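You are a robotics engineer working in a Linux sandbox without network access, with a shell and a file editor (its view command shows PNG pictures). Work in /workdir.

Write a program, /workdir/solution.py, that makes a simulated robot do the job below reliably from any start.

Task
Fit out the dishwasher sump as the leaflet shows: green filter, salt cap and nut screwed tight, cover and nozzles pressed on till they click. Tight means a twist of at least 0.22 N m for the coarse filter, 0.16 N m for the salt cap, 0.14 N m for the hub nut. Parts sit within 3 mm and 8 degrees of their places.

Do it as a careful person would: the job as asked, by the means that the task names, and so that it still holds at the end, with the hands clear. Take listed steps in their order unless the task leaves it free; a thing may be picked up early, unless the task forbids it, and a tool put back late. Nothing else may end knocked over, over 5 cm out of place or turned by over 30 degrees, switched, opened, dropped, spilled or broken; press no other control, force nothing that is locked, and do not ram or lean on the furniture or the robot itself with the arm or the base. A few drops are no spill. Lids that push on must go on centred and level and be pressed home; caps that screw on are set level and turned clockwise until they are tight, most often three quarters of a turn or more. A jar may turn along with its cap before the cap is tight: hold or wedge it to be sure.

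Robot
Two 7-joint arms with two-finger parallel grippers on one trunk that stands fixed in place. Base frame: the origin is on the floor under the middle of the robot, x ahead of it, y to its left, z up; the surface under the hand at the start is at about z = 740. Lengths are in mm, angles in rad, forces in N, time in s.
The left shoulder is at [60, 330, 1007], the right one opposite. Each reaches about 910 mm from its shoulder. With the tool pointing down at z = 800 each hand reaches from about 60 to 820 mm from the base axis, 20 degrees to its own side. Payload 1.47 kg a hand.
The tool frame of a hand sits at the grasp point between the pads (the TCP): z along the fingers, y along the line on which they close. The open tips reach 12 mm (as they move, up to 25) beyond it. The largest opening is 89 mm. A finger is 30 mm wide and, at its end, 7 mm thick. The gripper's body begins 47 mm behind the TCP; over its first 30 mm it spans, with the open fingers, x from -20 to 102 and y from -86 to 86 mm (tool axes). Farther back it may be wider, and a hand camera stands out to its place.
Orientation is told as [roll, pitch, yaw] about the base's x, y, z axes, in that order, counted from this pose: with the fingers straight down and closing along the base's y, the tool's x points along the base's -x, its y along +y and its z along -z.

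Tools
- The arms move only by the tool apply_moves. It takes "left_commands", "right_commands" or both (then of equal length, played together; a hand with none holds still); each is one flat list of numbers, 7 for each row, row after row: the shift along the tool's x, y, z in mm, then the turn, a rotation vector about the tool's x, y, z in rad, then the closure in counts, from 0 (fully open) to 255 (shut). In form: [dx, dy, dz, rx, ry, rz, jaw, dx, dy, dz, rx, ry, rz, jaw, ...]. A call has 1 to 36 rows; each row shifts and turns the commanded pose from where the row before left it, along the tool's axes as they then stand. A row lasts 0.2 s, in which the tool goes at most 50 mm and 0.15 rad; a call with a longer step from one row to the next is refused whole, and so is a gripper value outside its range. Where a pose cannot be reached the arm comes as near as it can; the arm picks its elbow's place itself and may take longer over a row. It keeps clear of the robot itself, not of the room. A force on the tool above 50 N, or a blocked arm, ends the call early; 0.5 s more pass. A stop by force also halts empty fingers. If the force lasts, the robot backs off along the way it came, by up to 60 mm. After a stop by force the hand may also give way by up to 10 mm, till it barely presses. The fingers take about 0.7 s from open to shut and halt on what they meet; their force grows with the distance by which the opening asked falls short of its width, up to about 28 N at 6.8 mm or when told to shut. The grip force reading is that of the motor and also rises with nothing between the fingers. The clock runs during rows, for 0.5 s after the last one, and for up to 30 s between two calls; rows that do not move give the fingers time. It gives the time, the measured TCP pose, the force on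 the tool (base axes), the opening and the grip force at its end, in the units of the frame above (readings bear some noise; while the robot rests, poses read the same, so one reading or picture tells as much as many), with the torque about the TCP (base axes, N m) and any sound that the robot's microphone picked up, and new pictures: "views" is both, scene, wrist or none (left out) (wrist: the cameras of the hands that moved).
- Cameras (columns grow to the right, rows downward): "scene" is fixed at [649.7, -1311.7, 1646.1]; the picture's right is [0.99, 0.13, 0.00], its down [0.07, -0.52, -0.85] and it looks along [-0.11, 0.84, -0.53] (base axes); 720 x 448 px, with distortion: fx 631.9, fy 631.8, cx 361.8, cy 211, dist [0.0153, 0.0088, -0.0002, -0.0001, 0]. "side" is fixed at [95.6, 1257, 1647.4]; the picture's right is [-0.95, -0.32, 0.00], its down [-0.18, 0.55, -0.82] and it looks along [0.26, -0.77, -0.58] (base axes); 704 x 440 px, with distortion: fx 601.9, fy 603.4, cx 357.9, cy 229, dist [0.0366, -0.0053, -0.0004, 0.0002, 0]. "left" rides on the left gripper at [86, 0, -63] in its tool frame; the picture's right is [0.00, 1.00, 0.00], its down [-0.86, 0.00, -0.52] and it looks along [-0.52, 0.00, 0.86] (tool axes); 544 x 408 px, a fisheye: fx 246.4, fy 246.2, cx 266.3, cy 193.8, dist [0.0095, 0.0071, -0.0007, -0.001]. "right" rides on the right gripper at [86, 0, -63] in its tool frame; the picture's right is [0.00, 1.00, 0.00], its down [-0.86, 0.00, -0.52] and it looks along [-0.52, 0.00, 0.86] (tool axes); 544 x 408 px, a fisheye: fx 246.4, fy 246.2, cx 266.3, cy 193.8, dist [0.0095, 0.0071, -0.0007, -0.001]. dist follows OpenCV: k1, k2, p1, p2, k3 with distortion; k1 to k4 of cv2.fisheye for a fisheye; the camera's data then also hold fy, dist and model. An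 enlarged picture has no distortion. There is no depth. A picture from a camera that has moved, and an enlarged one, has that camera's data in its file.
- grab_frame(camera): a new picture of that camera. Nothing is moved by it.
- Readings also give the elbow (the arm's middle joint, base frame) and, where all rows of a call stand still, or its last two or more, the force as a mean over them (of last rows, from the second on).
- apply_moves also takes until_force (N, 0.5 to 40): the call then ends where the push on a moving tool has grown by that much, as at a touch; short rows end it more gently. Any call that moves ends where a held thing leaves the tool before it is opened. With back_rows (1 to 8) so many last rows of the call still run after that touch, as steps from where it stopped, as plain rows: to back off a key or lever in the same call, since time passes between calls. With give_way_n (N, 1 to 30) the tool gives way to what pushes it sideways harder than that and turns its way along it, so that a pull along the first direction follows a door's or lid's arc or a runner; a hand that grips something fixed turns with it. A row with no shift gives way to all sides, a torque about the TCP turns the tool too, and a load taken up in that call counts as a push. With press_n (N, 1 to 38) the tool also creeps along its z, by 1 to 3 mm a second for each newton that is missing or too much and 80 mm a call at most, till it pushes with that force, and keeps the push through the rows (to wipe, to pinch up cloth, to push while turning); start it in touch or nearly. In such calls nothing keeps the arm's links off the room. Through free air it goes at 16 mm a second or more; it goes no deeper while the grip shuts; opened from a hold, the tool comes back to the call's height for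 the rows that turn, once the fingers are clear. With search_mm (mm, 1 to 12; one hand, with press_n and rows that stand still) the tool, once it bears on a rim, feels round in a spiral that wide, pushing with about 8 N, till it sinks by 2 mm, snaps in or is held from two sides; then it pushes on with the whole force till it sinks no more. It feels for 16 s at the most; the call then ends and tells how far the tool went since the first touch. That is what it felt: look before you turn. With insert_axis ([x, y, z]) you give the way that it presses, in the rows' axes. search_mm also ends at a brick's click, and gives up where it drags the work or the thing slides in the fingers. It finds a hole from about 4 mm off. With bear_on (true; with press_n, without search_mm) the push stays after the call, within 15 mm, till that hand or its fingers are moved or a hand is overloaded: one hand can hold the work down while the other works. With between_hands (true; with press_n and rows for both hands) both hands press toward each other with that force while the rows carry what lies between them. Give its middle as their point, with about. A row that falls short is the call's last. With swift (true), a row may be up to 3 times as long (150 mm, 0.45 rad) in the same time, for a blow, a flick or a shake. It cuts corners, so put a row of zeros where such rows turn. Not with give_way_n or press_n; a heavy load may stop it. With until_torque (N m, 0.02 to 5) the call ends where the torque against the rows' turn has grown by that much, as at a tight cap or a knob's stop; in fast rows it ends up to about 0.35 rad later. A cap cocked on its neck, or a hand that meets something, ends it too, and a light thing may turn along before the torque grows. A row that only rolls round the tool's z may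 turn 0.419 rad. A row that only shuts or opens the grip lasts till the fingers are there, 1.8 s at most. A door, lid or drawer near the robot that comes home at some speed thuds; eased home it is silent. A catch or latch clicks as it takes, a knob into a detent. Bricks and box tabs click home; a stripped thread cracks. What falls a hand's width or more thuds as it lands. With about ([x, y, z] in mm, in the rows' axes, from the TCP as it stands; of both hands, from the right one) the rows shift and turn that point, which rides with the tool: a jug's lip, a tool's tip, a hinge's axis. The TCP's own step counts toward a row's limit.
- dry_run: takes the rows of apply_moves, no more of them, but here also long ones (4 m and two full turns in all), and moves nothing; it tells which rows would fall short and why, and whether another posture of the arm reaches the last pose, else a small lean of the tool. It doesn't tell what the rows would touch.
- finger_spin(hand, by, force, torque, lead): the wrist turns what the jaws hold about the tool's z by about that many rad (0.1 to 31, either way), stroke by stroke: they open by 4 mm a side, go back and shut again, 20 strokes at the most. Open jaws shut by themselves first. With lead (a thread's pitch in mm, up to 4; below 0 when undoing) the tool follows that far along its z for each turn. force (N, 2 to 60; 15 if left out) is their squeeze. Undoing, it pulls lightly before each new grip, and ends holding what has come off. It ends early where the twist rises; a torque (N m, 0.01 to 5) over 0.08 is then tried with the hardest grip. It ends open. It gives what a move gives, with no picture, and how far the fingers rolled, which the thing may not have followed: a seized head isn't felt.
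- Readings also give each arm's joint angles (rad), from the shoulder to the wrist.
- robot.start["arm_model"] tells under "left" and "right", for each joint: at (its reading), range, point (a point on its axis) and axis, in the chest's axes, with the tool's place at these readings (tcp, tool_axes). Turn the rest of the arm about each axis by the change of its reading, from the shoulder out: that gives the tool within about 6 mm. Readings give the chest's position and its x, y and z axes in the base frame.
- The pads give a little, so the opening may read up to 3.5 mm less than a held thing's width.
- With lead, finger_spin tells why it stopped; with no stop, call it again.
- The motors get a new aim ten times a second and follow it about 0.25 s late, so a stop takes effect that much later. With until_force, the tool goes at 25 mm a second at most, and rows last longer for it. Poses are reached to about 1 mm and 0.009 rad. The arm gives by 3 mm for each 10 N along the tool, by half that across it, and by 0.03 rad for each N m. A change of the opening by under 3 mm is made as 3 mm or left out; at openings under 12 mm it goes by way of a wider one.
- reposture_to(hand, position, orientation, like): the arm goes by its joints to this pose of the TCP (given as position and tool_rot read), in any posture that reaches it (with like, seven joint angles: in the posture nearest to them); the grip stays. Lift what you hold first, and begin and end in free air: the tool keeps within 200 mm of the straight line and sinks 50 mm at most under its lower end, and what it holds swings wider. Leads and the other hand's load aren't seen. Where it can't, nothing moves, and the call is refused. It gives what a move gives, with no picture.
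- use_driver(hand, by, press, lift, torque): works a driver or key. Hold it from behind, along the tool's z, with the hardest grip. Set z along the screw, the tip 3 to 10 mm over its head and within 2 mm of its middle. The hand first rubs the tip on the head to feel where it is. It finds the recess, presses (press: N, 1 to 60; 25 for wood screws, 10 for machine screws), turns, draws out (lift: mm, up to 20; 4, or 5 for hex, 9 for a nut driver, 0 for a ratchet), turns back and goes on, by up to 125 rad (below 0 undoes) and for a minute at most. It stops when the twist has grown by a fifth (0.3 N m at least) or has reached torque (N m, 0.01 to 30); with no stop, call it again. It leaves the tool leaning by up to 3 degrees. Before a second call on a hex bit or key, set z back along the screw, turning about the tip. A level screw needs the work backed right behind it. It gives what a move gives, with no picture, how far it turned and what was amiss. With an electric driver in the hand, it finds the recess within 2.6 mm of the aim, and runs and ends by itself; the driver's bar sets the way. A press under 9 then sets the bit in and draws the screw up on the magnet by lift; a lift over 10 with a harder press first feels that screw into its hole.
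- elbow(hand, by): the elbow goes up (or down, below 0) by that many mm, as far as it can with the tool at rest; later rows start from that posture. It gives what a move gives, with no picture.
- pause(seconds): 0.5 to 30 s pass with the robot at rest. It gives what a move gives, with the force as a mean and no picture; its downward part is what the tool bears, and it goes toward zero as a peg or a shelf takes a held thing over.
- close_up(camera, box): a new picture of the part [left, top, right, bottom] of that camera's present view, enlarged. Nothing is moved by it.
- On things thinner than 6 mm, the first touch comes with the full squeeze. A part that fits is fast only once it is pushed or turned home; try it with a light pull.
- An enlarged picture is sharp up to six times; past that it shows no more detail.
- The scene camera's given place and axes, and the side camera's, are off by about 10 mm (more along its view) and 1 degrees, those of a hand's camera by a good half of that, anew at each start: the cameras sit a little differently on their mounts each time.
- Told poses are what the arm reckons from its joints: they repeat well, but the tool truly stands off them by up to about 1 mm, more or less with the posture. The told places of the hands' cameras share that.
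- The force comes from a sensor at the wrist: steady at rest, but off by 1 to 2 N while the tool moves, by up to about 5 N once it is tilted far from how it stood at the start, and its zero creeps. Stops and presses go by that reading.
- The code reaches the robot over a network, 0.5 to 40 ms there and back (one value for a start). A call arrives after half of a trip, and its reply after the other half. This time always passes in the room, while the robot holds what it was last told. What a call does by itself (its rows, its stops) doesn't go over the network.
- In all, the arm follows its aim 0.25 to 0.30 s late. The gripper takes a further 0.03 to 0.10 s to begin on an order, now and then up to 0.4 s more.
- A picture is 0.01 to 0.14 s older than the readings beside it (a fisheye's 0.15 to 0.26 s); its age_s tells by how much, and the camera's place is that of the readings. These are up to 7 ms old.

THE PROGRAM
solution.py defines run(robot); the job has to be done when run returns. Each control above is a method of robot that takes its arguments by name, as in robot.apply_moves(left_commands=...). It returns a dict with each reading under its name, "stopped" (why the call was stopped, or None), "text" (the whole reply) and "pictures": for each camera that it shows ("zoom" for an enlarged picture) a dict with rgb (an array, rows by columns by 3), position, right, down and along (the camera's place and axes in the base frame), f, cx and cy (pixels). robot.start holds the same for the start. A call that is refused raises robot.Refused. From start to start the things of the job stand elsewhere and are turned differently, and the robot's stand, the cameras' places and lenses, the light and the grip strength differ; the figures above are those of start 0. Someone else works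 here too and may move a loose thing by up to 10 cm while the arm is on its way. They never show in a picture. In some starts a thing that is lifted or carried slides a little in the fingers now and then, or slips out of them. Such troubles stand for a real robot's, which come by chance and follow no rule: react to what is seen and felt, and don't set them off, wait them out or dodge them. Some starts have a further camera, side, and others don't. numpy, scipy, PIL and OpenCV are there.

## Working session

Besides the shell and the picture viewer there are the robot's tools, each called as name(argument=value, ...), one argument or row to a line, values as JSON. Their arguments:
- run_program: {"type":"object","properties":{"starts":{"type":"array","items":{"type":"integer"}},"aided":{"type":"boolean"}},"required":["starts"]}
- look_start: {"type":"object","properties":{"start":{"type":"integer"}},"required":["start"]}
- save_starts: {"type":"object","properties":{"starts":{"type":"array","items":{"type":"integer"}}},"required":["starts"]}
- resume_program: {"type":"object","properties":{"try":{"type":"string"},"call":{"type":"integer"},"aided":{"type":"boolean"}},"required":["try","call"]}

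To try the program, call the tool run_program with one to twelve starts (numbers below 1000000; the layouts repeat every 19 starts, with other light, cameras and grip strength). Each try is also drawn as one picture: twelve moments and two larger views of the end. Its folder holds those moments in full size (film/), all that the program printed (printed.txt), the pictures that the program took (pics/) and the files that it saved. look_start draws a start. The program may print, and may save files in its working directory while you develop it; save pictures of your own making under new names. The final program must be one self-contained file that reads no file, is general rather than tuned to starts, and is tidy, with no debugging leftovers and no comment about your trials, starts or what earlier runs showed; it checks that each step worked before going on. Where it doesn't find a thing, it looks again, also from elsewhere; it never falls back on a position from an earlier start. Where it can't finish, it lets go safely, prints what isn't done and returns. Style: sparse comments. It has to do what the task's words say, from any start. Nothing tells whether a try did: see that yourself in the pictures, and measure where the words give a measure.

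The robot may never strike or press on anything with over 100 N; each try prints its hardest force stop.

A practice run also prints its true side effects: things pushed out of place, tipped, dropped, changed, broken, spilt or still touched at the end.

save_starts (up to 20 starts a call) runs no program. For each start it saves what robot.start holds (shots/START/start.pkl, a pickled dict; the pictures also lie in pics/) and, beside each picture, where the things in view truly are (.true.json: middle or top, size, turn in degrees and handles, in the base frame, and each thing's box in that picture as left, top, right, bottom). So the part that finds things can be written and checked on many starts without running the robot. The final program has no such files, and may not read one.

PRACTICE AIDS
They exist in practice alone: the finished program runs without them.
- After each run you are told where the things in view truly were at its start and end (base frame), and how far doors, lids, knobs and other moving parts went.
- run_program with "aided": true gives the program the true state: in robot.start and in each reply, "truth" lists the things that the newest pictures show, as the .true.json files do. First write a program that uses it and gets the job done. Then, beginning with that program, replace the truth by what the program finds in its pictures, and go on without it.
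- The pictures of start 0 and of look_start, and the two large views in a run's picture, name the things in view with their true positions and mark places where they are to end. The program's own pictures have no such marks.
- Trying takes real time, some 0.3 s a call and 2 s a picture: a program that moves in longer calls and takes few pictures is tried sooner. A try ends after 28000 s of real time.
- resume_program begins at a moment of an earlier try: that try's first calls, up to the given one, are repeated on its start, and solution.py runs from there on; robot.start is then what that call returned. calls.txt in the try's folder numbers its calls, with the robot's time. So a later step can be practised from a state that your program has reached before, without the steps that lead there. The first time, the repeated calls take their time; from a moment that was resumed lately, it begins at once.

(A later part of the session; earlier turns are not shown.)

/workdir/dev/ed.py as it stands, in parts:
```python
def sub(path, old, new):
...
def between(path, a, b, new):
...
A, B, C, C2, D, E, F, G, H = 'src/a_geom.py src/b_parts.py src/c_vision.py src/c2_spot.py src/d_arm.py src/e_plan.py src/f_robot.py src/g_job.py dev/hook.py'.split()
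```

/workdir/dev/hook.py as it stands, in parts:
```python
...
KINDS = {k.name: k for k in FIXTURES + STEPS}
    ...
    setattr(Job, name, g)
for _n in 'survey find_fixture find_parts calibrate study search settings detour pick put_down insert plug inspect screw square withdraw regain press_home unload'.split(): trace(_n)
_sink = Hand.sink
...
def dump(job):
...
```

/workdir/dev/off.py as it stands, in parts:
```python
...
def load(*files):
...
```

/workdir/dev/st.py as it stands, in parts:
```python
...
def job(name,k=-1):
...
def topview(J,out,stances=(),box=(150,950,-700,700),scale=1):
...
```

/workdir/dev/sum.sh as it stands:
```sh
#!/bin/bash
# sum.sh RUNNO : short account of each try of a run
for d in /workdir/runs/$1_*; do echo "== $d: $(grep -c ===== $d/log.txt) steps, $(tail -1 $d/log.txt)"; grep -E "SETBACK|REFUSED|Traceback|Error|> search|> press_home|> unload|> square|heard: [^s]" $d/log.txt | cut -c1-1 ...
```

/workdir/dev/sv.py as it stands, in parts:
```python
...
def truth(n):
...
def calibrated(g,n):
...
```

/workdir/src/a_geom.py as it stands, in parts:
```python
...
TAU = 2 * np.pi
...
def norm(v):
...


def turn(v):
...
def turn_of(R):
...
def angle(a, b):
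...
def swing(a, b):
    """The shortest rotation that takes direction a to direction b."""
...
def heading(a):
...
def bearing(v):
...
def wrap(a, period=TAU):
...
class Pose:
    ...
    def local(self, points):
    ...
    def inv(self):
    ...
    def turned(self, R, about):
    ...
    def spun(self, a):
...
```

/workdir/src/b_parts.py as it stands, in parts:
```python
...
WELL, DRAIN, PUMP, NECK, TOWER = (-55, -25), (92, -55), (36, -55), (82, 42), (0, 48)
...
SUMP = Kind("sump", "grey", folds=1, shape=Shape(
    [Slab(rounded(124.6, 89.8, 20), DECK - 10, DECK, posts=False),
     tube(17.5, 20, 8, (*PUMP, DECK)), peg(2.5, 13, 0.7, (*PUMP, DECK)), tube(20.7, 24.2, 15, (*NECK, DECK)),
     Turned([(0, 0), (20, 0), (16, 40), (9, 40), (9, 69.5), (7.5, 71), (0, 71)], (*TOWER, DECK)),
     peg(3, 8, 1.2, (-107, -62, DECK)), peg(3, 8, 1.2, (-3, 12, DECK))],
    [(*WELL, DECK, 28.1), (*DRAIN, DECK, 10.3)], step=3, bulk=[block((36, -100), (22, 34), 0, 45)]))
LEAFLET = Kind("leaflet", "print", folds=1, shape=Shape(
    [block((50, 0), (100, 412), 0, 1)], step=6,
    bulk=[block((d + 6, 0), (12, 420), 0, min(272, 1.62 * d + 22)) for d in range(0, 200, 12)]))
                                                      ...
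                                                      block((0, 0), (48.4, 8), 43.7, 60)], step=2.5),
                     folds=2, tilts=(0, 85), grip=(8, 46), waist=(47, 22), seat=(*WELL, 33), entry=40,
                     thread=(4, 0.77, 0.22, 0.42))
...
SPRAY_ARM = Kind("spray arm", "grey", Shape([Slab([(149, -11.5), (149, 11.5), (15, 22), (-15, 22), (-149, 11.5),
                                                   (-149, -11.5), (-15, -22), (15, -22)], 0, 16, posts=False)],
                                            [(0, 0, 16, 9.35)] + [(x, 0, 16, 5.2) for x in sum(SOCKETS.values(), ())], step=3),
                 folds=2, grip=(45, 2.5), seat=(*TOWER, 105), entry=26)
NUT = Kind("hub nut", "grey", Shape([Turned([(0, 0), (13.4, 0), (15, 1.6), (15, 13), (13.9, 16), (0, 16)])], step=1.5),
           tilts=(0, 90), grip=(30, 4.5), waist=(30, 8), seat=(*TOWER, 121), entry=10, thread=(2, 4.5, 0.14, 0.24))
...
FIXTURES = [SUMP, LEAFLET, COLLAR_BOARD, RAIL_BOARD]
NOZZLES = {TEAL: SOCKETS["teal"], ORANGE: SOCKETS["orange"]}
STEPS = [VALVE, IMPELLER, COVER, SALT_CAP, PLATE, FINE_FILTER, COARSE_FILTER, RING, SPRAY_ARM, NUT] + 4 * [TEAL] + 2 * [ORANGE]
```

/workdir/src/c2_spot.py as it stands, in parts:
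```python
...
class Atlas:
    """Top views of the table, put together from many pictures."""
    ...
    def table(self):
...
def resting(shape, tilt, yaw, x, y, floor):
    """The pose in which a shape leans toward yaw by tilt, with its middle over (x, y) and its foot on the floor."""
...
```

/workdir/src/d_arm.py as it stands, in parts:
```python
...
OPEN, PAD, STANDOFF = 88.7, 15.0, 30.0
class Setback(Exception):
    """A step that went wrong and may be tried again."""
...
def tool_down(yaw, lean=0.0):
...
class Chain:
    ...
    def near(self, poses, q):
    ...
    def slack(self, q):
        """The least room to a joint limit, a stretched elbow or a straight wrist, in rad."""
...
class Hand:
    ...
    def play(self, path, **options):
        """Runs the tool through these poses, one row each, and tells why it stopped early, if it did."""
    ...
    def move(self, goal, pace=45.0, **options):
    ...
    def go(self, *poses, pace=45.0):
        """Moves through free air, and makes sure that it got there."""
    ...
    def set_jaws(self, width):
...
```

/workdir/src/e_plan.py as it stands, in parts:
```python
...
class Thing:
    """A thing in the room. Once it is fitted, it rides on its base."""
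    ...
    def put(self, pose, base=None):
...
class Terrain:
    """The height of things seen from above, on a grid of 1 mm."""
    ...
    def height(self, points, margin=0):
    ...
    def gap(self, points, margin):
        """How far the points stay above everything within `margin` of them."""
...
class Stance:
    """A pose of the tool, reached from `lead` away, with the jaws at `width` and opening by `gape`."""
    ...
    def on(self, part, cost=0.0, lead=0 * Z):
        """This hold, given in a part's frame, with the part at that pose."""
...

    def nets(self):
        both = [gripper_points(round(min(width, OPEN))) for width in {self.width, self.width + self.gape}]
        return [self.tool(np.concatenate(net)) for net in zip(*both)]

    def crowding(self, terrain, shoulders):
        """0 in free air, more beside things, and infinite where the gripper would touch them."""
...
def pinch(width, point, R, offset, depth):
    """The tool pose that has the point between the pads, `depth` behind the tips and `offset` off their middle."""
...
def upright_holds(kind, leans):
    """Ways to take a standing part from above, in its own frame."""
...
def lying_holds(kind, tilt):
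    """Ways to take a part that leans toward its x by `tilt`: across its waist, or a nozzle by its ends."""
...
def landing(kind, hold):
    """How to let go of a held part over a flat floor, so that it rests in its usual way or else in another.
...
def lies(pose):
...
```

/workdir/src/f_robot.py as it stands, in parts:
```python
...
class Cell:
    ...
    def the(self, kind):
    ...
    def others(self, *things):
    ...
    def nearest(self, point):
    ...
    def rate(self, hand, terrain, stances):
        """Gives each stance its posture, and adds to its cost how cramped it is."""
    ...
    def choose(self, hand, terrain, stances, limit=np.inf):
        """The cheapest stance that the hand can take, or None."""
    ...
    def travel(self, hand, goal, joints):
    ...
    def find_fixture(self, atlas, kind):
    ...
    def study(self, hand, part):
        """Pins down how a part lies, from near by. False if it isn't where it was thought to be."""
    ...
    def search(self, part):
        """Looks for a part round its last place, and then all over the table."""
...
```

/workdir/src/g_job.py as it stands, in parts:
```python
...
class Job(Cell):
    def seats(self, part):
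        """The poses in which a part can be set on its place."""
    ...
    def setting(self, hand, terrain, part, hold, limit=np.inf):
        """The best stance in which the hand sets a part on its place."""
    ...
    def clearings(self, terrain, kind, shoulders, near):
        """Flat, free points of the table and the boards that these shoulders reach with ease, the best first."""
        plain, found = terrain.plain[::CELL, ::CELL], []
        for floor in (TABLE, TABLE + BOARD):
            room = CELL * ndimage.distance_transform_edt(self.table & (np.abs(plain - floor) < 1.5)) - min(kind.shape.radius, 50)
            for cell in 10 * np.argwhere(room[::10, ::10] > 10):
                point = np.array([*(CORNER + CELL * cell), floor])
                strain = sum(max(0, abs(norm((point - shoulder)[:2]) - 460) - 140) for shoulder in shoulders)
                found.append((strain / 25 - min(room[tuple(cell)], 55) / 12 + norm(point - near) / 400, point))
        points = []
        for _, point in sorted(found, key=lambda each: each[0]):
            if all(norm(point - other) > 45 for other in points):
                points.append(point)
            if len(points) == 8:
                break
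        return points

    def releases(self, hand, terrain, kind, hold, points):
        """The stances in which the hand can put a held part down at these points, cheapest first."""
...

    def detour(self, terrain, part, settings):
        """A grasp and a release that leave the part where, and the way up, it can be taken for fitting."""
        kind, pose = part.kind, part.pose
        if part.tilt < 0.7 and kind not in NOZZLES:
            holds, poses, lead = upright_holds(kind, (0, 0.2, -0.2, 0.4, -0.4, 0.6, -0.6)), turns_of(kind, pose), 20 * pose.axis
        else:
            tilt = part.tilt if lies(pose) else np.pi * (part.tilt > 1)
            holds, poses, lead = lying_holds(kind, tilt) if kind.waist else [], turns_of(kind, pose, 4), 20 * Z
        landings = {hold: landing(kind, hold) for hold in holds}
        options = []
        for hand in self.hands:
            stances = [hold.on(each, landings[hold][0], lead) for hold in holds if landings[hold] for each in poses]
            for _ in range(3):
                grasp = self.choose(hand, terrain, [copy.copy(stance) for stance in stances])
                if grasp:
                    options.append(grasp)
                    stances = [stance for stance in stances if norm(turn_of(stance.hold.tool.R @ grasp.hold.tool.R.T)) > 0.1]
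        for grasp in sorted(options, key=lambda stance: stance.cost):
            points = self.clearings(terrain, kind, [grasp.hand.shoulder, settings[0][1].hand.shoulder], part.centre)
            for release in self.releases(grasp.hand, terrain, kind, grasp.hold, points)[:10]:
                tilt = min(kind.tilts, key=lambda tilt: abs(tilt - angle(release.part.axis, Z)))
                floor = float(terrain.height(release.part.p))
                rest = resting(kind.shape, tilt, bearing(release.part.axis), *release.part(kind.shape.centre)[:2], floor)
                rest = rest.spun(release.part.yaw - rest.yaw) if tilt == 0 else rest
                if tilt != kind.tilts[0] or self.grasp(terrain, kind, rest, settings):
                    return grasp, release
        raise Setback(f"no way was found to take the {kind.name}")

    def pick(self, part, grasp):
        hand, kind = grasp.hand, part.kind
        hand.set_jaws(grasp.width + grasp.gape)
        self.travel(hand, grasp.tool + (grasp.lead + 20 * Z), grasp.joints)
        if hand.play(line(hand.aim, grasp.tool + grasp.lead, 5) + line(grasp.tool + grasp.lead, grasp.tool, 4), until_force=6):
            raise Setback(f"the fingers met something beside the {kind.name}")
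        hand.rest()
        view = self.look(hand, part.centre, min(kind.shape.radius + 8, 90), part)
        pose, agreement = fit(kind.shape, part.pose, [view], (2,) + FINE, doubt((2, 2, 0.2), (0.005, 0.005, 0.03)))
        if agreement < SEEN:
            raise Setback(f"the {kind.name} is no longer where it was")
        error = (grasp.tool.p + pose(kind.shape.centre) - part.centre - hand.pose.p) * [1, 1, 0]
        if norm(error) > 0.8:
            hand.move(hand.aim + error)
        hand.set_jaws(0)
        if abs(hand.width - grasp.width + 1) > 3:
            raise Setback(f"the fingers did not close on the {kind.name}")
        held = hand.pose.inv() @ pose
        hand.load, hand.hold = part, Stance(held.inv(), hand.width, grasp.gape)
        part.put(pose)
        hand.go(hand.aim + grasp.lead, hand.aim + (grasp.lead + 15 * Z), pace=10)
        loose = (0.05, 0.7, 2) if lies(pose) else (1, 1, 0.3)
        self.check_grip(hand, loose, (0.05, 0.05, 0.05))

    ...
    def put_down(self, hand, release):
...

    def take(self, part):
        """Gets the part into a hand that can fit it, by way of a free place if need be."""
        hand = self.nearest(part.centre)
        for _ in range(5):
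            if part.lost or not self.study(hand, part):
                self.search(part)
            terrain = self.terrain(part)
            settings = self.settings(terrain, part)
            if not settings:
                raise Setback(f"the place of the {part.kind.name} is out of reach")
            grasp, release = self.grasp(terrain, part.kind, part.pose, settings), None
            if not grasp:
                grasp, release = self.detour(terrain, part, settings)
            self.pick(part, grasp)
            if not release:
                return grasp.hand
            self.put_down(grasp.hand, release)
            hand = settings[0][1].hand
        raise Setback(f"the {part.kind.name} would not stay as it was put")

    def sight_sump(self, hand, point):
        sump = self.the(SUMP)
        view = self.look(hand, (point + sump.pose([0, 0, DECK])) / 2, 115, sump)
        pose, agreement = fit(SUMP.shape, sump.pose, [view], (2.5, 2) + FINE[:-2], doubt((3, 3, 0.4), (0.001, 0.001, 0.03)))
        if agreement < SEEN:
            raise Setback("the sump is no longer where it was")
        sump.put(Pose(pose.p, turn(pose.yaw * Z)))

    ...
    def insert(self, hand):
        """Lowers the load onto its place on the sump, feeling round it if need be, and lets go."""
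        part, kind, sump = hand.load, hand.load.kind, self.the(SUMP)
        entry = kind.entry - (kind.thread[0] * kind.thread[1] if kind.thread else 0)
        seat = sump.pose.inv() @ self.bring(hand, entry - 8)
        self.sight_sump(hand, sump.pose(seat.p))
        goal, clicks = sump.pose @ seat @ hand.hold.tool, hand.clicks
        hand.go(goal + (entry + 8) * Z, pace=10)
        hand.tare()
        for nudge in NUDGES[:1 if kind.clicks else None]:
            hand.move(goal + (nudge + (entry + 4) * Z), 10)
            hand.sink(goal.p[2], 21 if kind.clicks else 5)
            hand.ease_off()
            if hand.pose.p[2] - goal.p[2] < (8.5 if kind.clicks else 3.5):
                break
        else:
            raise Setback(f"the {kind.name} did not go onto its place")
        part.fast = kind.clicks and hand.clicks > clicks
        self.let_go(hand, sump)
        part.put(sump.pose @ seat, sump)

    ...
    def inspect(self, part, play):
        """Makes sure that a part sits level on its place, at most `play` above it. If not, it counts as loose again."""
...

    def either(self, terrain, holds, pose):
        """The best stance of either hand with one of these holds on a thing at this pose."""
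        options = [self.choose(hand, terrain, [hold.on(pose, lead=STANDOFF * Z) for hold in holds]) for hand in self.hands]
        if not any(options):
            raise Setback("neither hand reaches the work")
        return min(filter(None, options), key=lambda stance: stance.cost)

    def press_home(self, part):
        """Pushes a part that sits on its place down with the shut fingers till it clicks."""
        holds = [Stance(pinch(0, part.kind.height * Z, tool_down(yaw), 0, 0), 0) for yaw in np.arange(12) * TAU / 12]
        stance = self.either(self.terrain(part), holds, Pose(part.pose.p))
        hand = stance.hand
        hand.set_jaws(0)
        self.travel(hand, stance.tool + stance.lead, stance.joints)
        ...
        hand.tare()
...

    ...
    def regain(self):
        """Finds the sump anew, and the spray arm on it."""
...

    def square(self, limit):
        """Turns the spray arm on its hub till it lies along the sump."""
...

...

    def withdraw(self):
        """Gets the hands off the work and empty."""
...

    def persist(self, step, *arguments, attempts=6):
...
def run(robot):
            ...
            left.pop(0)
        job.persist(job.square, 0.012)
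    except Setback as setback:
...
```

```bash
cd /workdir && cat dev/sv.py | head -50; cat dev/off.py | head -20; cat /tmp/b.py 2>/dev/null | head -30; cat src/c_vision.py | sed -n 1,152p
```

```text
from off import *
def survey(g,n):
    st,out=pickle.load(open(glob.glob(f'/workdir/runs/03[789]_start{n}/survey.pkl')[0],'rb'))
    class Rb: start=st
    H={s:g['Hand'](Rb,s,dict(st)) for s in ('left','right')}; views=[]
    for side,p,w,pic in out:
        L=H[side].lens; tool=g['Pose'](p,g['axes_of'](pic)@L.told.R.T)
        v=g['View'](pic,tool,L,[(g['finger_shape'](w),tool)]); v.side=side; views.append(v)
    return st,H,views
def truth(n):
    T={}
    for f in glob.glob(f'/workdir/shots/{n%19}/pics/*.true.json'):
        for t in json.load(open(f))['things']:
            T[(t['name'],tuple(np.round(t['centre'])))]=t
    return list(T.values())
def calibrated(g,n):
    st,H,V=survey(g,n); p,R,m=pickle.load(open('/workdir/dev/svcal.pkl','rb'))[n]
    for s in H: H[s].lens.mount=g['Pose'](*m[s])
    return st,H,V,g['Pose'](p,R)
import pickle, json, glob, os, time, sys
import numpy as np
def load(*files):
    g={}
    for f in files: exec(compile(open('/workdir/'+f).read(),f,'exec'),g)
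    return g
from ov import *
import sv, sys
fit,doubt,SUMP,LEAF,turn,Z=g['fit'],g['doubt'],g['SUMP'],g['LEAFLET'],g['turn'],g['Z']
rng=np.random.default_rng(1)
def cases():
    for n in (39,40,41,42)[int(sys.argv[1])::2]:
        r=Run('043_start%d'%n); yield n,[r.view(k) for k in range(18)]
    for n in range(19+int(sys.argv[1]),38,2):
        st,H,V,_=sv.calibrated(g,n)
        for h in H.values(): h.lens.mount=h.lens.mount@Pose(rng.normal(0,(5,5,9)),turn(rng.normal(0,.012,3)))
        yield n,V
for n,V in cases():
    A=g['Atlas'](V); J=g['Job'].__new__(g['Job']); J.things=[]; J.table=A.table(); J.unknown=740
    for k in g['FIXTURES']:
        if k is LEAF:
            al=J.table & ~g['ndimage'].binary_dilation(J.table & ~J.free_cells(J.things), iterations=28); pl=A.places(LEAF,740,al,2)
        J.things.append(g['Thing'](k,J.find_fixture(A,k)))
    print(n,[(int(t.pose.p[0]),int(t.pose.p[1]),int(np.degrees(t.pose.yaw))) for t in J.things],[(round(p[0],2),int(p[1]),int(p[2])) for p in pl])


# ---------------------------------------------------------------- fitting shapes to pictures

# ln(green / red), ln(green / blue) and their spread
COLOURS = {"red": (-0.9, 0.3, 0.22), "orange": (-0.5, 0.65, 0.14), "yellow": (-0.11, 0.68, 0.12),
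           "wood": (-0.1, 0.29, 0.1), "grey": (-0.02, 0.03, 0.06), "mint": (0.12, 0.16, 0.06),
           "green": (0.43, 0.22, 0.12), "teal": (0.75, 0.05, 0.14), "blue": (0.45, -0.35, 0.16)}

# search widths of a fine fit in mm; the agreement of a thing that is seen; the scores of a likely and of a sure find
FINE, SEEN, LIKELY, SURE = (1.5, 1, 0.7, 0.5, 0.4, 0.3, 0.3), 0.28, 0.56, 0.9


def colour_shares(rgb):
    """How surely each pixel has each colour, once the cast that shows on the table is taken out."""
    tones = np.log(cv2.GaussianBlur(rgb.astype(np.float32), (0, 0), 1.0) + 8)
    a, b = tones[..., 1] - tones[..., 0], tones[..., 1] - tones[..., 2]
    table = (a + b > 0.2) & (np.abs(a - b - 0.03) < 0.25)
    cast = float(np.median((a - b)[table])) / 2 + 0.02 if table.mean() > 0.1 else 0
    odds = {name: (1 + ((a - cast - p) ** 2 + (b + cast - q) ** 2) / (2 * s) ** 2) ** -4 for name, (p, q, s) in COLOURS.items()}
    total = sum(odds.values())
    return {name: odd / total for name, odd in odds.items()}


class View:
    """An enlarged hand-camera picture; `blinds` are the (shape, pose) of things that may stand in its way."""

    def __init__(self, picture, tool, lens, blinds):
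        self.tool, self.lens, self.blinds = tool, lens, blinds
        self.f, self.centre = picture["f"], np.array([picture["cx"], picture["cy"]])
        self.rgb = np.ascontiguousarray(picture["rgb"])
        self.size = np.array(self.rgb.shape[1::-1])
        self.blurred = {}

    @property
    def camera(self):
        return self.tool @ self.lens.mount

    def shares(self):
        return colour_shares(self.rgb)

    def project(self, points):
        q = self.camera.local(points)
        return self.f * q[..., :2] / np.maximum(q[..., 2:], 1.0) + self.centre

    def rays(self, pixels):
        q = (np.asarray(pixels, float) - self.centre) / self.f
        return unit(np.concatenate([q, np.ones_like(q[..., :1])], -1) @ self.camera.R.T)

    def at_height(self, pixels, z):
        rays, eye = self.rays(pixels), self.camera.p
        return eye + rays * (z - eye[2]) / np.minimum(rays[..., 2:], -1e-3)

    def shows(self, points):
        pixels = self.project(points)
        seen = (pixels > 4).all(1) & (pixels < self.size - 5).all(1)
        for shape, pose in self.blinds:
            if seen.any():
                seen[seen] = ~shape.hides(pose.local(points[seen]), pose.local(self.camera.p))
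        return seen

    def edges(self, shape, pose):
        points, tangents = shape.edges(pose.local(self.camera.p))
        seen = self.shows(pose(points))
        return points[seen], tangents[seen]

    def overlap(self, kind, pose):
        """How well the kind's outline covers the pixels of its colour round about, from 0 to 1."""
        centre, eye = pose(kind.shape.centre), self.camera.p
        span = np.linspace(-1, 1, 22) * (kind.shape.radius + 4)
        points = centre + np.array(list(itertools.product(span, span, [0]))) @ swing(Z, centre - eye).T
        points = points[self.shows(points)]
        if len(points) < 30:
            return 0.0
        inside = np.isfinite(kind.shape.first_hit(pose.local(eye), unit(points - eye) @ pose.R))
        share = self.shares[kind.colour][tuple(np.rint(self.project(points)).astype(int).T[::-1])]
        return float((share * inside).sum() / (np.maximum(share, inside).sum() + 1))

    def sample(self, pixels, stride):
        if stride not in self.blurred:
            tones = 16 * np.sqrt(self.rgb.astype(np.float32) + 8)
            self.blurred[stride] = cv2.GaussianBlur(tones, (0, 0), 0.75 * stride)
        return cv2.remap(self.blurred[stride], pixels.astype(np.float32), None, cv2.INTER_LINEAR,
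                         borderMode=cv2.BORDER_REPLICATE)

    def match(self, points, tangents, spread):
        """For each edge point: the way to the likeliest edge in the picture, in mm, and how sure that is."""
        camera = self.camera
        q, t = camera.local(points), tangents @ camera.R
        flat = q[:, :2] / q[:, 2:]
        along = unit(t[:, :2] - flat * t[:, 2:])
        across = along[:, ::-1] * [1, -1]
        slope = np.c_[across, -(across * flat).sum(1)] * self.f / q[:, 2:]
        scale = np.linalg.norm(slope, axis=1)
        span = 2.5 * spread * scale.mean()
        stride = 1 if span < 14 else 2 if span < 36 else 4
        steps = np.arange(-int(max(4, span / stride)) - 2, int(max(4, span / stride)) + 3) * stride
        line = (self.f * flat + self.centre)[:, None] + steps[:, None] * across[:, None]
        profile = sum(self.sample(line + k * stride * along[:, None], stride) for k in (-2, 0, 2)) / 3
        rise = np.linalg.norm(profile[:, 2:] - profile[:, :-2], axis=2) / 2
        before, here, after = rise[:, :-2], rise[:, 1:-1], rise[:, 2:]
        finer = np.clip(0.5 * (before - after) / np.minimum(before - 2 * here + after, -1e-6), -0.5, 0.5)
        offsets = (steps[2:-2] + stride * finer) / scale[:, None]
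        belief = ((here >= before) & (here > after)) * here ** 2 / (here ** 2 + 16) * np.exp(-(offsets / spread) ** 2 / 2)
        best = np.arange(len(points)), belief.argmax(1)
        return offsets[best], belief[best], (slope / scale[:, None]) @ camera.R.T


def doubt(shift, twist, axes=np.eye(3)):
    """The information in a pose that is known to within these mm and rad along the given axes."""
    both = np.kron(np.eye(2), axes)
    return both @ np.diag(1 / np.r_[np.broadcast_to(shift, 3), np.broadcast_to(twist, 3)] ** 2) @ both.T


def fit(shape, pose, views, spreads, known=None, guess=None, lens=None):
    """Moves a shape onto its edges in the views, and with `lens` the camera's mount too: (pose, agreement)."""
    known, guess = doubt(30, 0.6) if known is None else known, guess or pose
    drawn, agreement = None, 0.0
    for spread in spreads:
        centre = pose(shape.centre)
        if drawn is None or norm(centre - drawn(shape.centre)) > 3 or norm(turn_of(pose.R @ drawn.R.T)) > 0.04:
            drawn, edges = pose, [view.edges(shape, pose) for view in views]
        H, b = np.eye(12), np.zeros(12)
        H[:6, :6] = known
        b[:6] = known @ np.r_[guess(shape.centre) - centre, turn_of(guess.R @ pose.R.T)]
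        if lens:
            back = lens.mount.inv() @ lens.told
            H[6:, 6:] = doubt(6, 0.012)
            b[6:] = H[6:, 6:] @ np.r_[back.p, turn_of(back.R)]
        beliefs = []
        for view, (points, tangents) in zip(views, edges):
            if len(points) < 8:
                continue
            points = pose(points)
            offsets, belief, normals = view.match(points, tangents @ pose.R.T, spread)
            J = np.c_[normals, np.cross(points - centre, normals), np.zeros((len(points), 6))]
            if lens:
                inner = normals @ view.camera.R
                J[:, 6:] = -np.c_[inner, np.cross(view.camera.local(points), inner)]
            weights = belief * min(1, 60 / len(points)) / (0.4 * spread) ** 2
            H += J.T @ (J * weights[:, None])
            b += J.T @ (weights * offsets)
            beliefs.append(belief)
        if not beliefs:
            return pose, 0.0
        step = np.linalg.solve(H, b)
        pose = pose.turned(turn(step[3:6]), centre) + step[:3]
        if lens:
            lens.mount = lens.mount @ Pose(step[6:9], turn(step[9:]))
        agreement = float(np.concatenate(beliefs).mean())
    return pose, agreement
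```

```bash
cd /workdir && cat src/c2_spot.py | sed -n 1,40p; cat > /tmp/t3.py <<'E'
import sv
for t in sv.truth(2): print({k:v for k,v in t.items() if k!='box'})
E
./py /tmp/t3.py | cut -c1-260 | head -24; ls dev
```

```text
# ---------------------------------------------------------------- finding things

CORNER, EXTENT, CELL = np.array([120, -800]), np.array([880, 1600]), 2


class Atlas:
    """Top views of the table, put together from many pictures."""

    def __init__(self, views):
        self.views, self.layers = views, []
        self.xs, self.ys = (np.arange(low, low + size, CELL) for low, size in zip(CORNER, EXTENT))
        for view in views:
            rgb = cv2.GaussianBlur(view.rgb.astype(np.float32), (0, 0), 1.0)
            pixels = np.stack(np.meshgrid(*(np.arange(4, n, 8) for n in view.size)), -1)
            flat = pixels.reshape(-1, 2)
            weight = np.maximum(-view.rays(flat)[:, 2], 0) ** 6 * view.shows(view.at_height(flat, TABLE))
            weight = cv2.resize(weight.reshape(pixels.shape[:2]), rgb.shape[1::-1])
            weight *= np.interp(np.median(rgb, axis=2), [240, 252], [1, 0.1])
            self.layers.append((16 * np.sqrt(rgb + 8), weight.astype(np.float32), view.shares))

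    def table(self):
        mint = ndimage.binary_opening(self.level("mint", TABLE)[0] > 0.5, iterations=8)
        table = np.zeros(mint.shape, np.uint8)
        if mint.any():
            cv2.fillConvexPoly(table, cv2.boxPoints(cv2.minAreaRect(np.argwhere(mint)[:, ::-1].copy())).astype(np.int32), 1)
        return table > 0

    def level(self, colour, z):
        """For each cell at the height z: how surely it has this colour, and its edge as (cos, sin) of twice its angle."""
        size = (len(self.ys), len(self.xs))
        sums, weights = np.zeros((3, *size[::-1]), np.float32), 0.003
        for view, (tones, weight, shares) in zip(self.views, self.layers):
            plane = np.c_[CELL * Y, CELL * X, [self.xs[0], self.ys[0], z] - view.camera.p]
            warp = np.array([[view.f, 0, view.centre[0]], [0, view.f, view.centre[1]], [0, 0, 1]]) @ view.camera.R.T @ plane
            tones, weight, share = (cv2.warpPerspective(layer, warp, size, flags=cv2.INTER_LINEAR | cv2.WARP_INVERSE_MAP)
                                    for layer in (tones, weight, shares.get(colour, shares["mint"])))
            ahead = warp[2, 0] * np.arange(size[0]) + warp[2, 1] * np.arange(size[1])[:, None] + warp[2, 2] > 0
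            weight = cv2.erode(weight, None) * ahead
{'name': 'dishwasher sump', 'centre': [502.0, 75.0, 805.0], 'size': [246.0, 200.0, 131.0], 'yaw': -95.0, 'tilt': 0, 'foot_top_z': [740.0, 871.0]}
{'name': 'pump impeller', 'centre': [325.0, 299.0, 754.0], 'size': [32.0, 32.0, 20.0], 'yaw': 98.0, 'tilt': 18, 'foot_top_z': [739.0, 770.0]}
{'name': 'check valve', 'centre': [519.0, 244.0, 751.0], 'size': [26.0, 26.0, 28.0], 'yaw': -120.0, 'tilt': 114, 'foot_top_z': [731.0, 770.0]}
{'name': 'sieve plate', 'centre': [656.0, 440.0, 761.0], 'size': [120.0, 92.0, 18.0], 'yaw': -40.0, 'tilt': 9, 'foot_top_z': [740.0, 781.0]}
{'name': 'fine filter', 'centre': [437.0, 527.0, 778.0], 'size': [62.0, 62.0, 60.0], 'yaw': 109.0, 'tilt': 0, 'foot_top_z': [748.0, 808.0]}
{'name': 'bearing ring', 'centre': [527.0, -281.0, 757.0], 'size': [32.0, 32.0, 5.0], 'yaw': -92.0, 'tilt': 0, 'foot_top_z': [755.0, 760.0]}
{'name': 'spare spray arm', 'centre': [585.0, -438.0, 753.0], 'size': [298.0, 45.0, 16.0], 'yaw': 169.0, 'tilt': 8, 'foot_top_z': [738.0, 768.0]}
{'name': 'pump cover', 'centre': [655.0, 287.0, 760.0], 'size': [47.0, 47.0, 25.0], 'yaw': -167.0, 'tilt': 0, 'foot_top_z': [748.0, 773.0]}
{'name': 'coarse filter', 'centre': [483.0, 396.0, 778.0], 'size': [55.0, 55.0, 60.0], 'yaw': -93.0, 'tilt': 0, 'foot_top_z': [748.0, 808.0]}
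{'name': 'salt cap', 'centre': [357.0, 437.0, 757.0], 'size': [57.0, 57.0, 18.0], 'yaw': -37.0, 'tilt': 0, 'foot_top_z': [748.0, 766.0]}
{'name': 'hub nut', 'centre': [346.0, 25.0, 748.0], 'size': [30.0, 30.0, 17.0], 'yaw': 36.0, 'tilt': 0, 'foot_top_z': [740.0, 757.0]}
{'name': 'orange nozzle', 'centre': [577.0, -104.0, 749.0], 'size': [18.0, 18.0, 22.0], 'yaw': -76.0, 'tilt': 90, 'foot_top_z': [738.0, 760.0]}
{'name': 'teal nozzle', 'centre': [319.0, -375.0, 749.0], 'size': [18.0, 18.0, 22.0], 'yaw': 102.0, 'tilt': 90, 'foot_top_z': [738.0, 759.0]}
{'name': 'teal nozzle', 'centre': [505.0, -209.0, 757.0], 'size': [18.0, 18.0, 22.0], 'yaw': -102.0, 'tilt': 90, 'foot_top_z': [748.0, 766.0]}
{'name': 'teal nozzle', 'centre': [595.0, -304.0, 757.0], 'size': [18.0, 18.0, 22.0], 'yaw': -7.0, 'tilt': 90, 'foot_top_z': [748.0, 766.0]}
{'name': 'teal nozzle', 'centre': [585.0, -221.0, 757.0], 'size': [18.0, 18.0, 22.0], 'yaw': -125.0, 'tilt': 90, 'foot_top_z': [748.0, 766.0]}
a_geom_old.py
cal.py
config.json
ed.py
fix0.pkl
fx.py
g_parts.py
g_sump.py
geo.py
hook.py
lib0.py
lib1.py
mont.py
off.py
ov.py
rz.py
st.py
sum.sh
sv.py
svcal.pkl
tune.py
v1
x1.py
x2.py
x3.py
x30.py
x4.py
x_lib.py
x_res.py
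```

```bash
cd /workdir && cat dev/ed.py && cat > /tmp/e1.py <<'E'
from ed import *
sub(B,"seat=(*WELL, 33), entry=40,","seat=(*WELL, 34), entry=39,")
sub(G,"if hand.pose.p[2] - goal.p[2] < (8.5 if kind.clicks else 3.5):","if hand.pose.p[2] - goal.p[2] < (8.5 if kind.clicks else np.clip(entry - 3, 3.5, 6)):")
sub(G,"""                found.append((strain / 25 - min(room[tuple(cell)], 55) / 12 + norm(point - near) / 400, point))
""","""                strain += max(0, 250 - norm((point - self.the(SUMP).pose([*TOWER, 0]))[:2]))
                found.append((strain / 25 - min(room[tuple(cell)], 55) / 12 + norm(point - near) / 400, point))
""")
between(G,"    def detour(self","    def pick(self",'''    def detour(self, part, settings):
        """A grasp and a release that leave the part where, and the way up, it can be taken for fitting; or None."""
        kind, pose, terrain = part.kind, part.pose, self.terrain(part)
        if part.tilt < 0.7 and kind not in NOZZLES:
            holds = upright_holds(kind, (0, 0.2, -0.2, 0.4, -0.4, 0.6, -0.6))
            stances = [hold.on(each, 0, 20 * pose.axis) for hold in holds for each in turns_of(kind, pose)]
        else:
            holds = lying_holds(kind, part.tilt if lies(pose) else np.pi * (part.tilt > 1)) if kind.waist else []
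            stances = [hold.on(each.turned(turn(skew * Z), part.centre), 8 * abs(skew), 20 * Z)
                       for hold in holds for each in turns_of(kind, pose, 4) for skew in (0, 0.3, -0.3)]
        stances = [stance for stance in stances if stance.crowding(terrain, [hand.shoulder for hand in self.hands]) < np.inf]
        landings = {hold: landing(kind, hold) for hold in {stance.hold for stance in stances}}
        options = []
        for hand in self.hands:
            left = [stance for stance in stances if landings[stance.hold]]
            for _ in range(3):
                grasp = self.choose(hand, terrain, [stance.dearer(landings[stance.hold][0]) for stance in left])
                if grasp:
                    options.append(grasp)
                    left = [stance for stance in left if norm(turn_of(stance.hold.tool.R @ grasp.hold.tool.R.T)) > 0.1]
        for grasp in sorted(options, key=lambda stance: stance.cost):
            shoulders = [grasp.hand.shoulder] + [setting.hand.shoulder for _, setting in settings[:1]]
            points = self.clearings(terrain, kind, shoulders, part.centre)
            for release in self.releases(grasp.hand, terrain, kind, grasp.hold, points)[:10]:
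                tilt = min(kind.tilts, key=lambda tilt: abs(tilt - angle(release.part.axis, Z)))
                floor = float(terrain.height(release.part.p))
                rest = resting(kind.shape, tilt, bearing(release.part.axis), *release.part(kind.shape.centre)[:2], floor)
                rest = rest.spun(release.part.yaw - rest.yaw) if tilt == 0 else rest
                if not settings or tilt != kind.tilts[0] or self.grasp(terrain, kind, rest, settings):
                    return grasp, release

''')
sub(G,"""        held = hand.pose.inv() @ pose
        hand.load, hand.hold = part, Stance(held.inv(), hand.width, grasp.gape)
""","""        pose = pose.turned(swing(part.pose.axis, grasp.part.axis), pose(kind.shape.centre))
        hand.load, hand.hold = part, Stance(pose.inv() @ hand.pose, hand.width, grasp.gape)
""")
between(G,"    def take(self","    def sight_sump(",'''    def shift(self, part, settings=()):
        """Moves a loose part to a free place. False if no way to do that is found."""
        plan = self.detour(part, settings)
        if plan:
            self.pick(part, plan[0])
            self.put_down(plan[0].hand, plan[1])
        return bool(plan)

    def make_room(self, part):
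        """Moves away one of the loose things that hem a part in."""
        gaps = {thing: np.linalg.norm(thing.pose(thing.kind.shape.points) - part.centre, axis=1).min() - part.kind.shape.radius
                for thing in self.others(part) if thing.kind in STEPS and not thing.base}
        for thing in sorted(gaps, key=gaps.get):
            if gaps[thing] < 70 and self.study(self.nearest(thing.centre), thing) and self.shift(thing):
                return
        raise Setback(f"no way was found to take the {part.kind.name}")

    def take(self, part):
        """Gets the part into a hand that can fit it, by way of a free place if need be."""
        sump, arm = self.the(SUMP), self.the(SPRAY_ARM)
        for _ in range(5):
            if arm.base and abs(wrap(sump.pose.yaw - arm.pose.yaw, np.pi)) > 0.2:
                self.turn_arm(0, 0.1)
            if part.lost or not self.study(self.nearest(part.centre), part):
                self.search(part)
            terrain = self.terrain(part)
            settings = self.settings(terrain, part)
            if not settings:
                raise Setback(f"the place of the {part.kind.name} is out of reach")
            grasp = self.grasp(terrain, part.kind, part.pose, settings)
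            if grasp:
                self.pick(part, grasp)
                return grasp.hand
            along, across, _ = arm.pose.local(part.centre)
            if arm.base and np.hypot(max(abs(along) - 149, 0), across) < 75:
                self.turn_arm(np.arctan2(across, along) + np.pi / 2, 0.45)
            if not self.shift(part, settings):
                self.make_room(part)
        raise Setback(f"the {part.kind.name} would not stay as it was put")

''')
between(G,"    def either(self","    def press_home(",'''    def either(self, terrain, holds, *poses):
        """The best stance in which either hand takes a thing at the first of these poses, and can go on to the last."""
        options = []
        for hand in self.hands:
            first, last = ([hold.on(pose, lead=STANDOFF * Z) for hold in holds] for pose in (poses[0], poses[-1]))
            self.rate(hand, terrain, first + last)
            options += [(a.cost + b.cost, a) for a, b in zip(first, last)
                        if a.cost + b.cost < np.inf and hand.chain.slack(hand.chain.near([b.tool], a.joints))[0] > 0.1]
        if not options:
            raise Setback("neither hand reaches the work")
        return min(options, key=lambda each: each[0])[1]

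''')
between(G,"    def square(self","    def withdraw(",'''    def turn_arm(self, goal, limit):
        """Turns the spray arm on its hub till it lies at this angle to the sump."""
        arm, sump = self.the(SPRAY_ARM), self.the(SUMP)
        holds = [Stance(pinch(width, np.array([x, 0, 4]), tool_down(yaw), 0, 0), width, 14, (115 - abs(x)) / 40)
                 for x, width in ((115, 30.7), (-115, 30.7), (75, 36.7), (-75, 36.7)) for yaw in (0, np.pi)]
        for _ in range(7):
            self.regain()
            error = np.clip(wrap(sump.pose.yaw + goal - arm.pose.yaw, np.pi), -0.7, 0.7)
            if abs(error) < limit:
                return
            terrain = self.terrain(arm, *(thing for thing in self.things if thing.base is arm))
            level = Pose(arm.pose.p, turn(arm.pose.yaw * Z))
            grasp = self.either(terrain, holds, level, level.spun(error))
            hand = grasp.hand
            hand.set_jaws(grasp.width + grasp.gape)
            self.travel(hand, grasp.tool + grasp.lead, grasp.joints)
            if hand.move(grasp.tool, 4, until_force=5):
                raise Setback("the fingers met the spray arm")
            hand.set_jaws(0)
            hand.play([grasp.tool.turned(turn(a * Z), level.p) for a in np.linspace(0, error, int(abs(error) / 0.03) + 2)[1:]])
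            hand.set_jaws(grasp.width + grasp.gape)
            hand.go(hand.aim + STANDOFF * Z, pace=10)
            arm.put(arm.pose.spun(error), sump)
        raise Setback("the spray arm would not stay as it was turned")

    def fit_part(self, part):
        kind = part.kind
        if not part.base:
            (self.plug if kind in NOZZLES else self.insert)(self.take(part))
        if (kind.thread or kind.clicks) and not part.fast:
            self.inspect(part, 12 if kind.thread else 9)
            (self.screw if kind.thread else self.press_home)(part)
        self.inspect(part, 2.7)

''')
sub(G,"job.persist(job.square, 0.012)","job.persist(job.turn_arm, 0, 0.012)")
sub(E,"""    def nets(self):
""","""    def dearer(self, cost):
        stance = copy.copy(self)
        stance.cost += cost
        return stance

    def nets(self):
""")
sub(H,"screw square withdraw","screw turn_arm make_room withdraw")
E
./py /tmp/e1.py; sed -i 's/> square/> turn_arm|> make_room/' dev/sum.sh
cat > /tmp/plan.py <<'E'
from st import *
import sv,sys,time
for n in range(19+int(sys.argv[1]),38,2):
    st,H,V,sp=sv.calibrated(g,n)
    class Rb: start=st
    J=Job(Rb); A=Atlas(V); J.table=A.table(); J.unknown=740
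    for k in FIXTURES: J.things.append(Thing(k,J.find_fixture(A,k)))
    sump=J.the(SUMP); fx=Terrain(J.things); seen=[]
    for t in sv.truth(n):
        name={'pump impeller':'impeller','spare spray arm':'spray arm'}.get(t['name'],t['name'])
        if name not in KINDS or KINDS[name] not in STEPS: continue
        k=KINDS[name]; c=np.array(t['centre']); tilt=np.radians(t['tilt']); yaw=np.radians(t['yaw'])
        if tilt>0.7: R=turn((yaw-np.pi/2)*Z)@turn(tilt*Y)
        else:
            # lean away from the higher ground
            best=None
            for a in np.arange(24)*TAU/24:
                R=turn(tilt*heading(a))@turn(yaw*Z); P=Pose(c-R@k.shape.centre,R); gap=abs(fx.gap(P(k.shape.points),0))
                if best is None or gap<best[0]: best=gap,R
            R=best[1]
        J.things.append(Thing(k,Pose(c-R@k.shape.centre,R)))
    out=[]
    for kind in STEPS:
        loose=[t for t in J.things if t.kind is kind and not t.base]
        if not loose: out.append(kind.name[:6]+':missing'); continue
        part=min(loose,key=lambda t:norm(t.centre-sump.centre)); T=J.terrain(part); t0=time.process_time()
        S=J.settings(T,part); arm=J.the(SPRAY_ARM)
        if not S: out.append(kind.name[:6]+':NOSEAT')
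        else:
            gr=J.grasp(T,kind,part.pose,S)
            if not gr or gr.cost>5:
                if gr: out.append('%s:%s%.1f'%(kind.name[:6],gr.hand.side[0],gr.cost))
                else:
                    a,b,_=arm.pose.local(part.centre); sw=arm.base and np.hypot(max(abs(a)-149,0),b)<75; old=arm.pose
                    if sw: arm.put(old.spun(np.arctan2(b,a)+np.pi/2),sump)
                    p=J.detour(part,S)
                    if sw: arm.put(old,sump)
                    out.append('%s:%s'%(kind.name[:6],'SW'*bool(sw)+('via %s%.1f+%.1f'%(p[0].hand.side[0],p[0].cost,p[1].cost) if p else 'NOWAY@%s'%part.centre)))
        if kind in NOZZLES: part.put(J.seats(part)[0],arm)
        else: part.put(sump.pose@Pose(kind.seat),sump)
    print(n%19,' | '.join(out),flush=True)
E
(./py /tmp/plan.py 0 > /tmp/plan0.txt 2>&1 &  ./py /tmp/plan.py 1 > /tmp/plan1.txt 2>&1; wait) ; cat /tmp/plan0.txt /tmp/plan1.txt | sort -n
```

```text
def sub(path, old, new):
    path = '/workdir/' + path; s = open(path).read()
    assert s.count(old) == 1, (path, s.count(old), old[:60])
    open(path, 'w').write(s.replace(old, new))
def between(path, a, b, new):
    path = '/workdir/' + path; s = open(path).read()
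    assert s.count(a) == 1, (path, s.count(a), a)
    i = s.index(a); j = s.index(b, i) if b else len(s)
    open(path, 'w').write(s[:i] + new + s[j:])
A, B, C, C2, D, E, F, G, H = 'src/a_geom.py src/b_parts.py src/c_vision.py src/c2_spot.py src/d_arm.py src/e_plan.py src/f_robot.py src/g_job.py dev/hook.py'.split()
Still running in the background as job /tmp/bash_jobs.1000/c32d9920a4f6 (pid 6304).
```

```bash
cat /tmp/plan0.txt /tmp/plan1.txt | sort -n
```

```text
0 teal n:SWvia r2.7+2.7 | teal n:via r1.9+1.9 | teal n:via l0.3+0.2 | orange:via r2.5+1.5 | orange:missing
1 teal n:via l3.5+2.9 | teal n:via r0.3+0.3 | teal n:via r0.3+0.3 | orange:missing
2 check :via l16.8+13.5 | teal n:via r0.2+0.1 | orange:SWvia l2.0+1.9 | orange:missing
3 check :via l8.1+8.0 | teal n:SWvia r6.4+3.0 | orange:missing
4 fine f:l5.1 | coarse:via l0.1+0.1 | teal n:SWvia l2.5+2.5 | teal n:via r0.4+0.2 | teal n:SWvia l0.1+0.1 | orange:missing
5 teal n:via l2.2+1.4 | teal n:via l3.2+3.4 | teal n:via r0.4+0.2 | orange:missing
6 teal n:via l1.9+1.9 | teal n:via r4.8+3.7 | orange:via r0.1+0.1 | orange:missing
7 teal n:via r2.1+1.0 | teal n:via r2.8+1.7 | teal n:via r2.0+1.9 | orange:missing
8 teal n:via l4.8+3.8 | teal n:via l1.0+0.9 | orange:missing
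9 teal n:via r1.5+1.5 | orange:via l2.6+2.5 | orange:missing
10 teal n:via l0.9+0.9 | orange:missing
11 check :via l7.9+6.9 | orange:missing
12 hub nu:NOWAY@[655.  79. 748.] | teal n:via l0.2+0.1 | teal n:via r4.9+3.7 | teal n:via r3.6+2.5 | orange:via l1.1+1.1 | orange:missing
13 teal n:SWvia r2.7+3.2 | orange:missing
```

```bash
cd /workdir; cat /tmp/plan0.txt /tmp/plan1.txt | sort -n | tail -5; sed -e 's/for n in range(19+int(sys.argv\[1\]),38,2):/for n in [int(sys.argv[1])]:/' /tmp/plan.py | sed '/^    out=\[\]/,$d' > /tmp/lay.py; cat >> /tmp/lay.py <<'E'
    for t in J.things:
        if t.kind in STEPS[:9]: t.put(sump.pose@Pose(t.kind.seat),sump)
    topview(J,'/tmp/top.png',box=(250,850,-250,350),scale=1)
    part=J.the(NUT); print(part.centre,J.the(SPRAY_ARM).pose.local(part.centre),J.the(LEAFLET).pose.p)
    for label,T in (('all',J.terrain(part)),('no arm',J.terrain(part,J.the(SPRAY_ARM)))):
        S=[h.on(e,0,20*Z) for h in upright_holds(NUT,(0,.2,-.2,.4,-.4,.6,-.6)) for e in turns_of(NUT,part.pose)]
        S=[s for s in S if s.crowding(T,[h.shoulder for h in J.hands])<np.inf]; print(label,len(S))
        for h in J.hands:
            Q=[copy.copy(s) for s in S]; J.rate(h,T,Q); print(h.side,sorted(round(float(s.cost),1) for s in Q)[:5])
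E
./py /tmp/lay.py 31
```

```text
14 teal n:SWNOWAY@[474. -94. 749.] | teal n:via r0.3+0.2 | orange:missing
15 teal n:via r1.9+0.9 | teal n:NOWAY@[ 327. -234.  749.] | orange:missing
16 teal n:SWvia r1.3+0.2 | orange:missing
17 teal n:NOWAY@[ 694. -123.  749.] | teal n:via l1.5+1.5 | teal n:via r2.6+1.6 | orange:missing
18 teal n:SWvia l3.1+3.0 | teal n:via r1.0+1.1 | orange:missing
[655.  79. 748.] [-69.3  80.5 -97. ] [720.2  34.  740. ]
all 2
left [inf, inf]
right [inf, inf]
no arm 66
left [1.9, 2.4, 2.8, 2.8, 2.8]
right [3.0, 4.0, 4.0, 4.2, 5.2]
```

View /tmp/top.png

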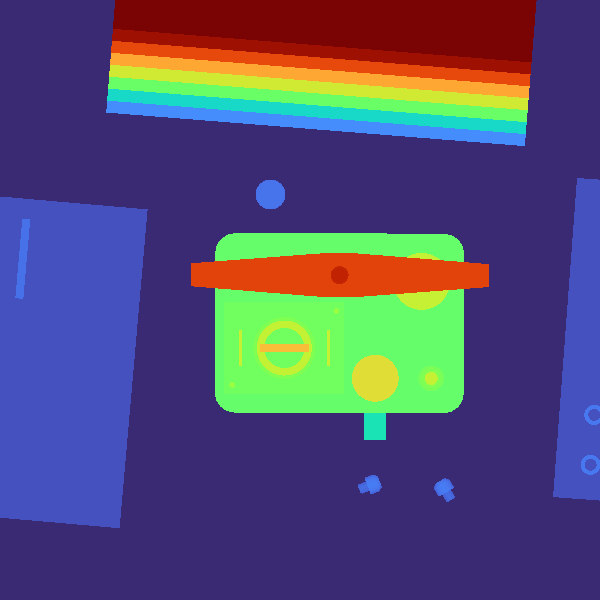

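```bash
cd /workdir; sed -e 's/for n in range(19+int(sys.argv\[1\]),38,2):/for n in range(19,38):/' /tmp/plan.py | sed '/^    out=\[\]/,$d' > /tmp/mklay.py; cat >> /tmp/mklay.py <<'E'
    pickle.dump((st,J.table,[(t.kind.name,t.pose.p,t.pose.R) for t in J.things]),open('/workdir/dev/lay%d.pkl'%(n%19),'wb'))
E
sed -i 's/for n in range(19,38):/for n in range(19+int(sys.argv[1]),38,2):/' /tmp/mklay.py
cat >> dev/st.py <<'E'
def layout(n):
    st,table,things=pickle.load(open('/workdir/dev/lay%d.pkl'%n,'rb'))
    class Rb: start=st
    J=Job(Rb); J.table=table; J.unknown=740; J.things=[Thing(KINDS[k],Pose(p,R)) for k,p,R in things]
    return J
E
(./py /tmp/mklay.py 0 & ./py /tmp/mklay.py 1; wait); cat > /tmp/t4.py <<'E'
from st import *
ims=[]
for n,c in ((14,(474,-94)),(15,(327,-234)),(17,(694,-123))):
    J=layout(n); topview(J,'/tmp/top.png',box=(c[0]-130,c[0]+130,c[1]-130,c[1]+130),scale=1.8); ims.append(cv2.imread('/tmp/top.png'))
cv2.imwrite('/tmp/top.png',np.hstack(ims))
E
./py /tmp/t4.py
```

```text
(no output)
```

View /tmp/top.png

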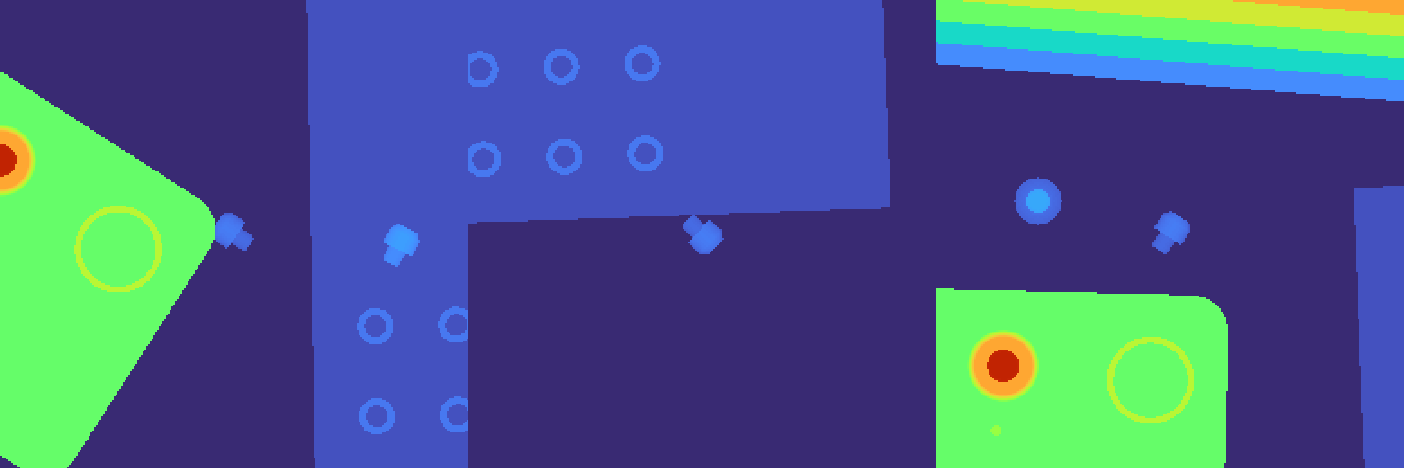

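```bash
cd /workdir; grep -n -B3 -A6 "SETBACK in" runs/043_start39/log.txt | cut -c1-200 | head -40; awk '/===== sieve/,/===== fine/' runs/043_start39/log.txt | grep -o " w [0-9.]*" | uniq -c | tr '\n' ' '; grep -h -o " w [0-9]\.[0-9]*" runs/043_*/log.txt | sort | uniq -c | tr '\n' ' '
```

```text
178- 189  272.7 > insert left
179- 190  273.8       . l apply 2  [498.6 474.1 837.7] F [-0.2 -0.2  0.4] Tz 0.0 w 11.6 
180- 191  275.1       . l repos 0  [540.6 294.4 849.7] F [-2.7 -8.  -0.9] Tz 0.02 w 0.0 stopped (left hand): the held thing left the tool; the commanded pose is now the measured one
181: 191  275.1   ! SETBACK in insert the impeller slipped from the fingers
182- 191  275.1 > withdraw 
183- 192  276.5       . l apply 4  [541.3 302.4 890. ] F [-0.2  0.1  0.3] Tz 0.0 w 0.0 
184- 192  276.5 > regain 
185- 193  277.9       . l apply 1  [541.3 302.4 889.9] F [-0.2 -0.1  0.3] Tz -0.01 w 88.8 
186- 194  281.5       . l repos 0  [ 564.8  112.6 1025.8] F [-0.1 -0.1  0.5] Tz -0.01 w 88.8 
187- 197  286.2       . l repos 0  [ 490.5  -91.  1025.5] F [-0.2 -0.1  0.4] Tz 0.0 w 88.8 
      2  w 88.8       1  w 4       3  w 18.4      16  w 4.0       2  w 18.0       2  w 88.8      36  w 0.0      53  w 4.0      35  w 7.9      39  w 8.0       1  w 8.3       1  w 8.4 
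```

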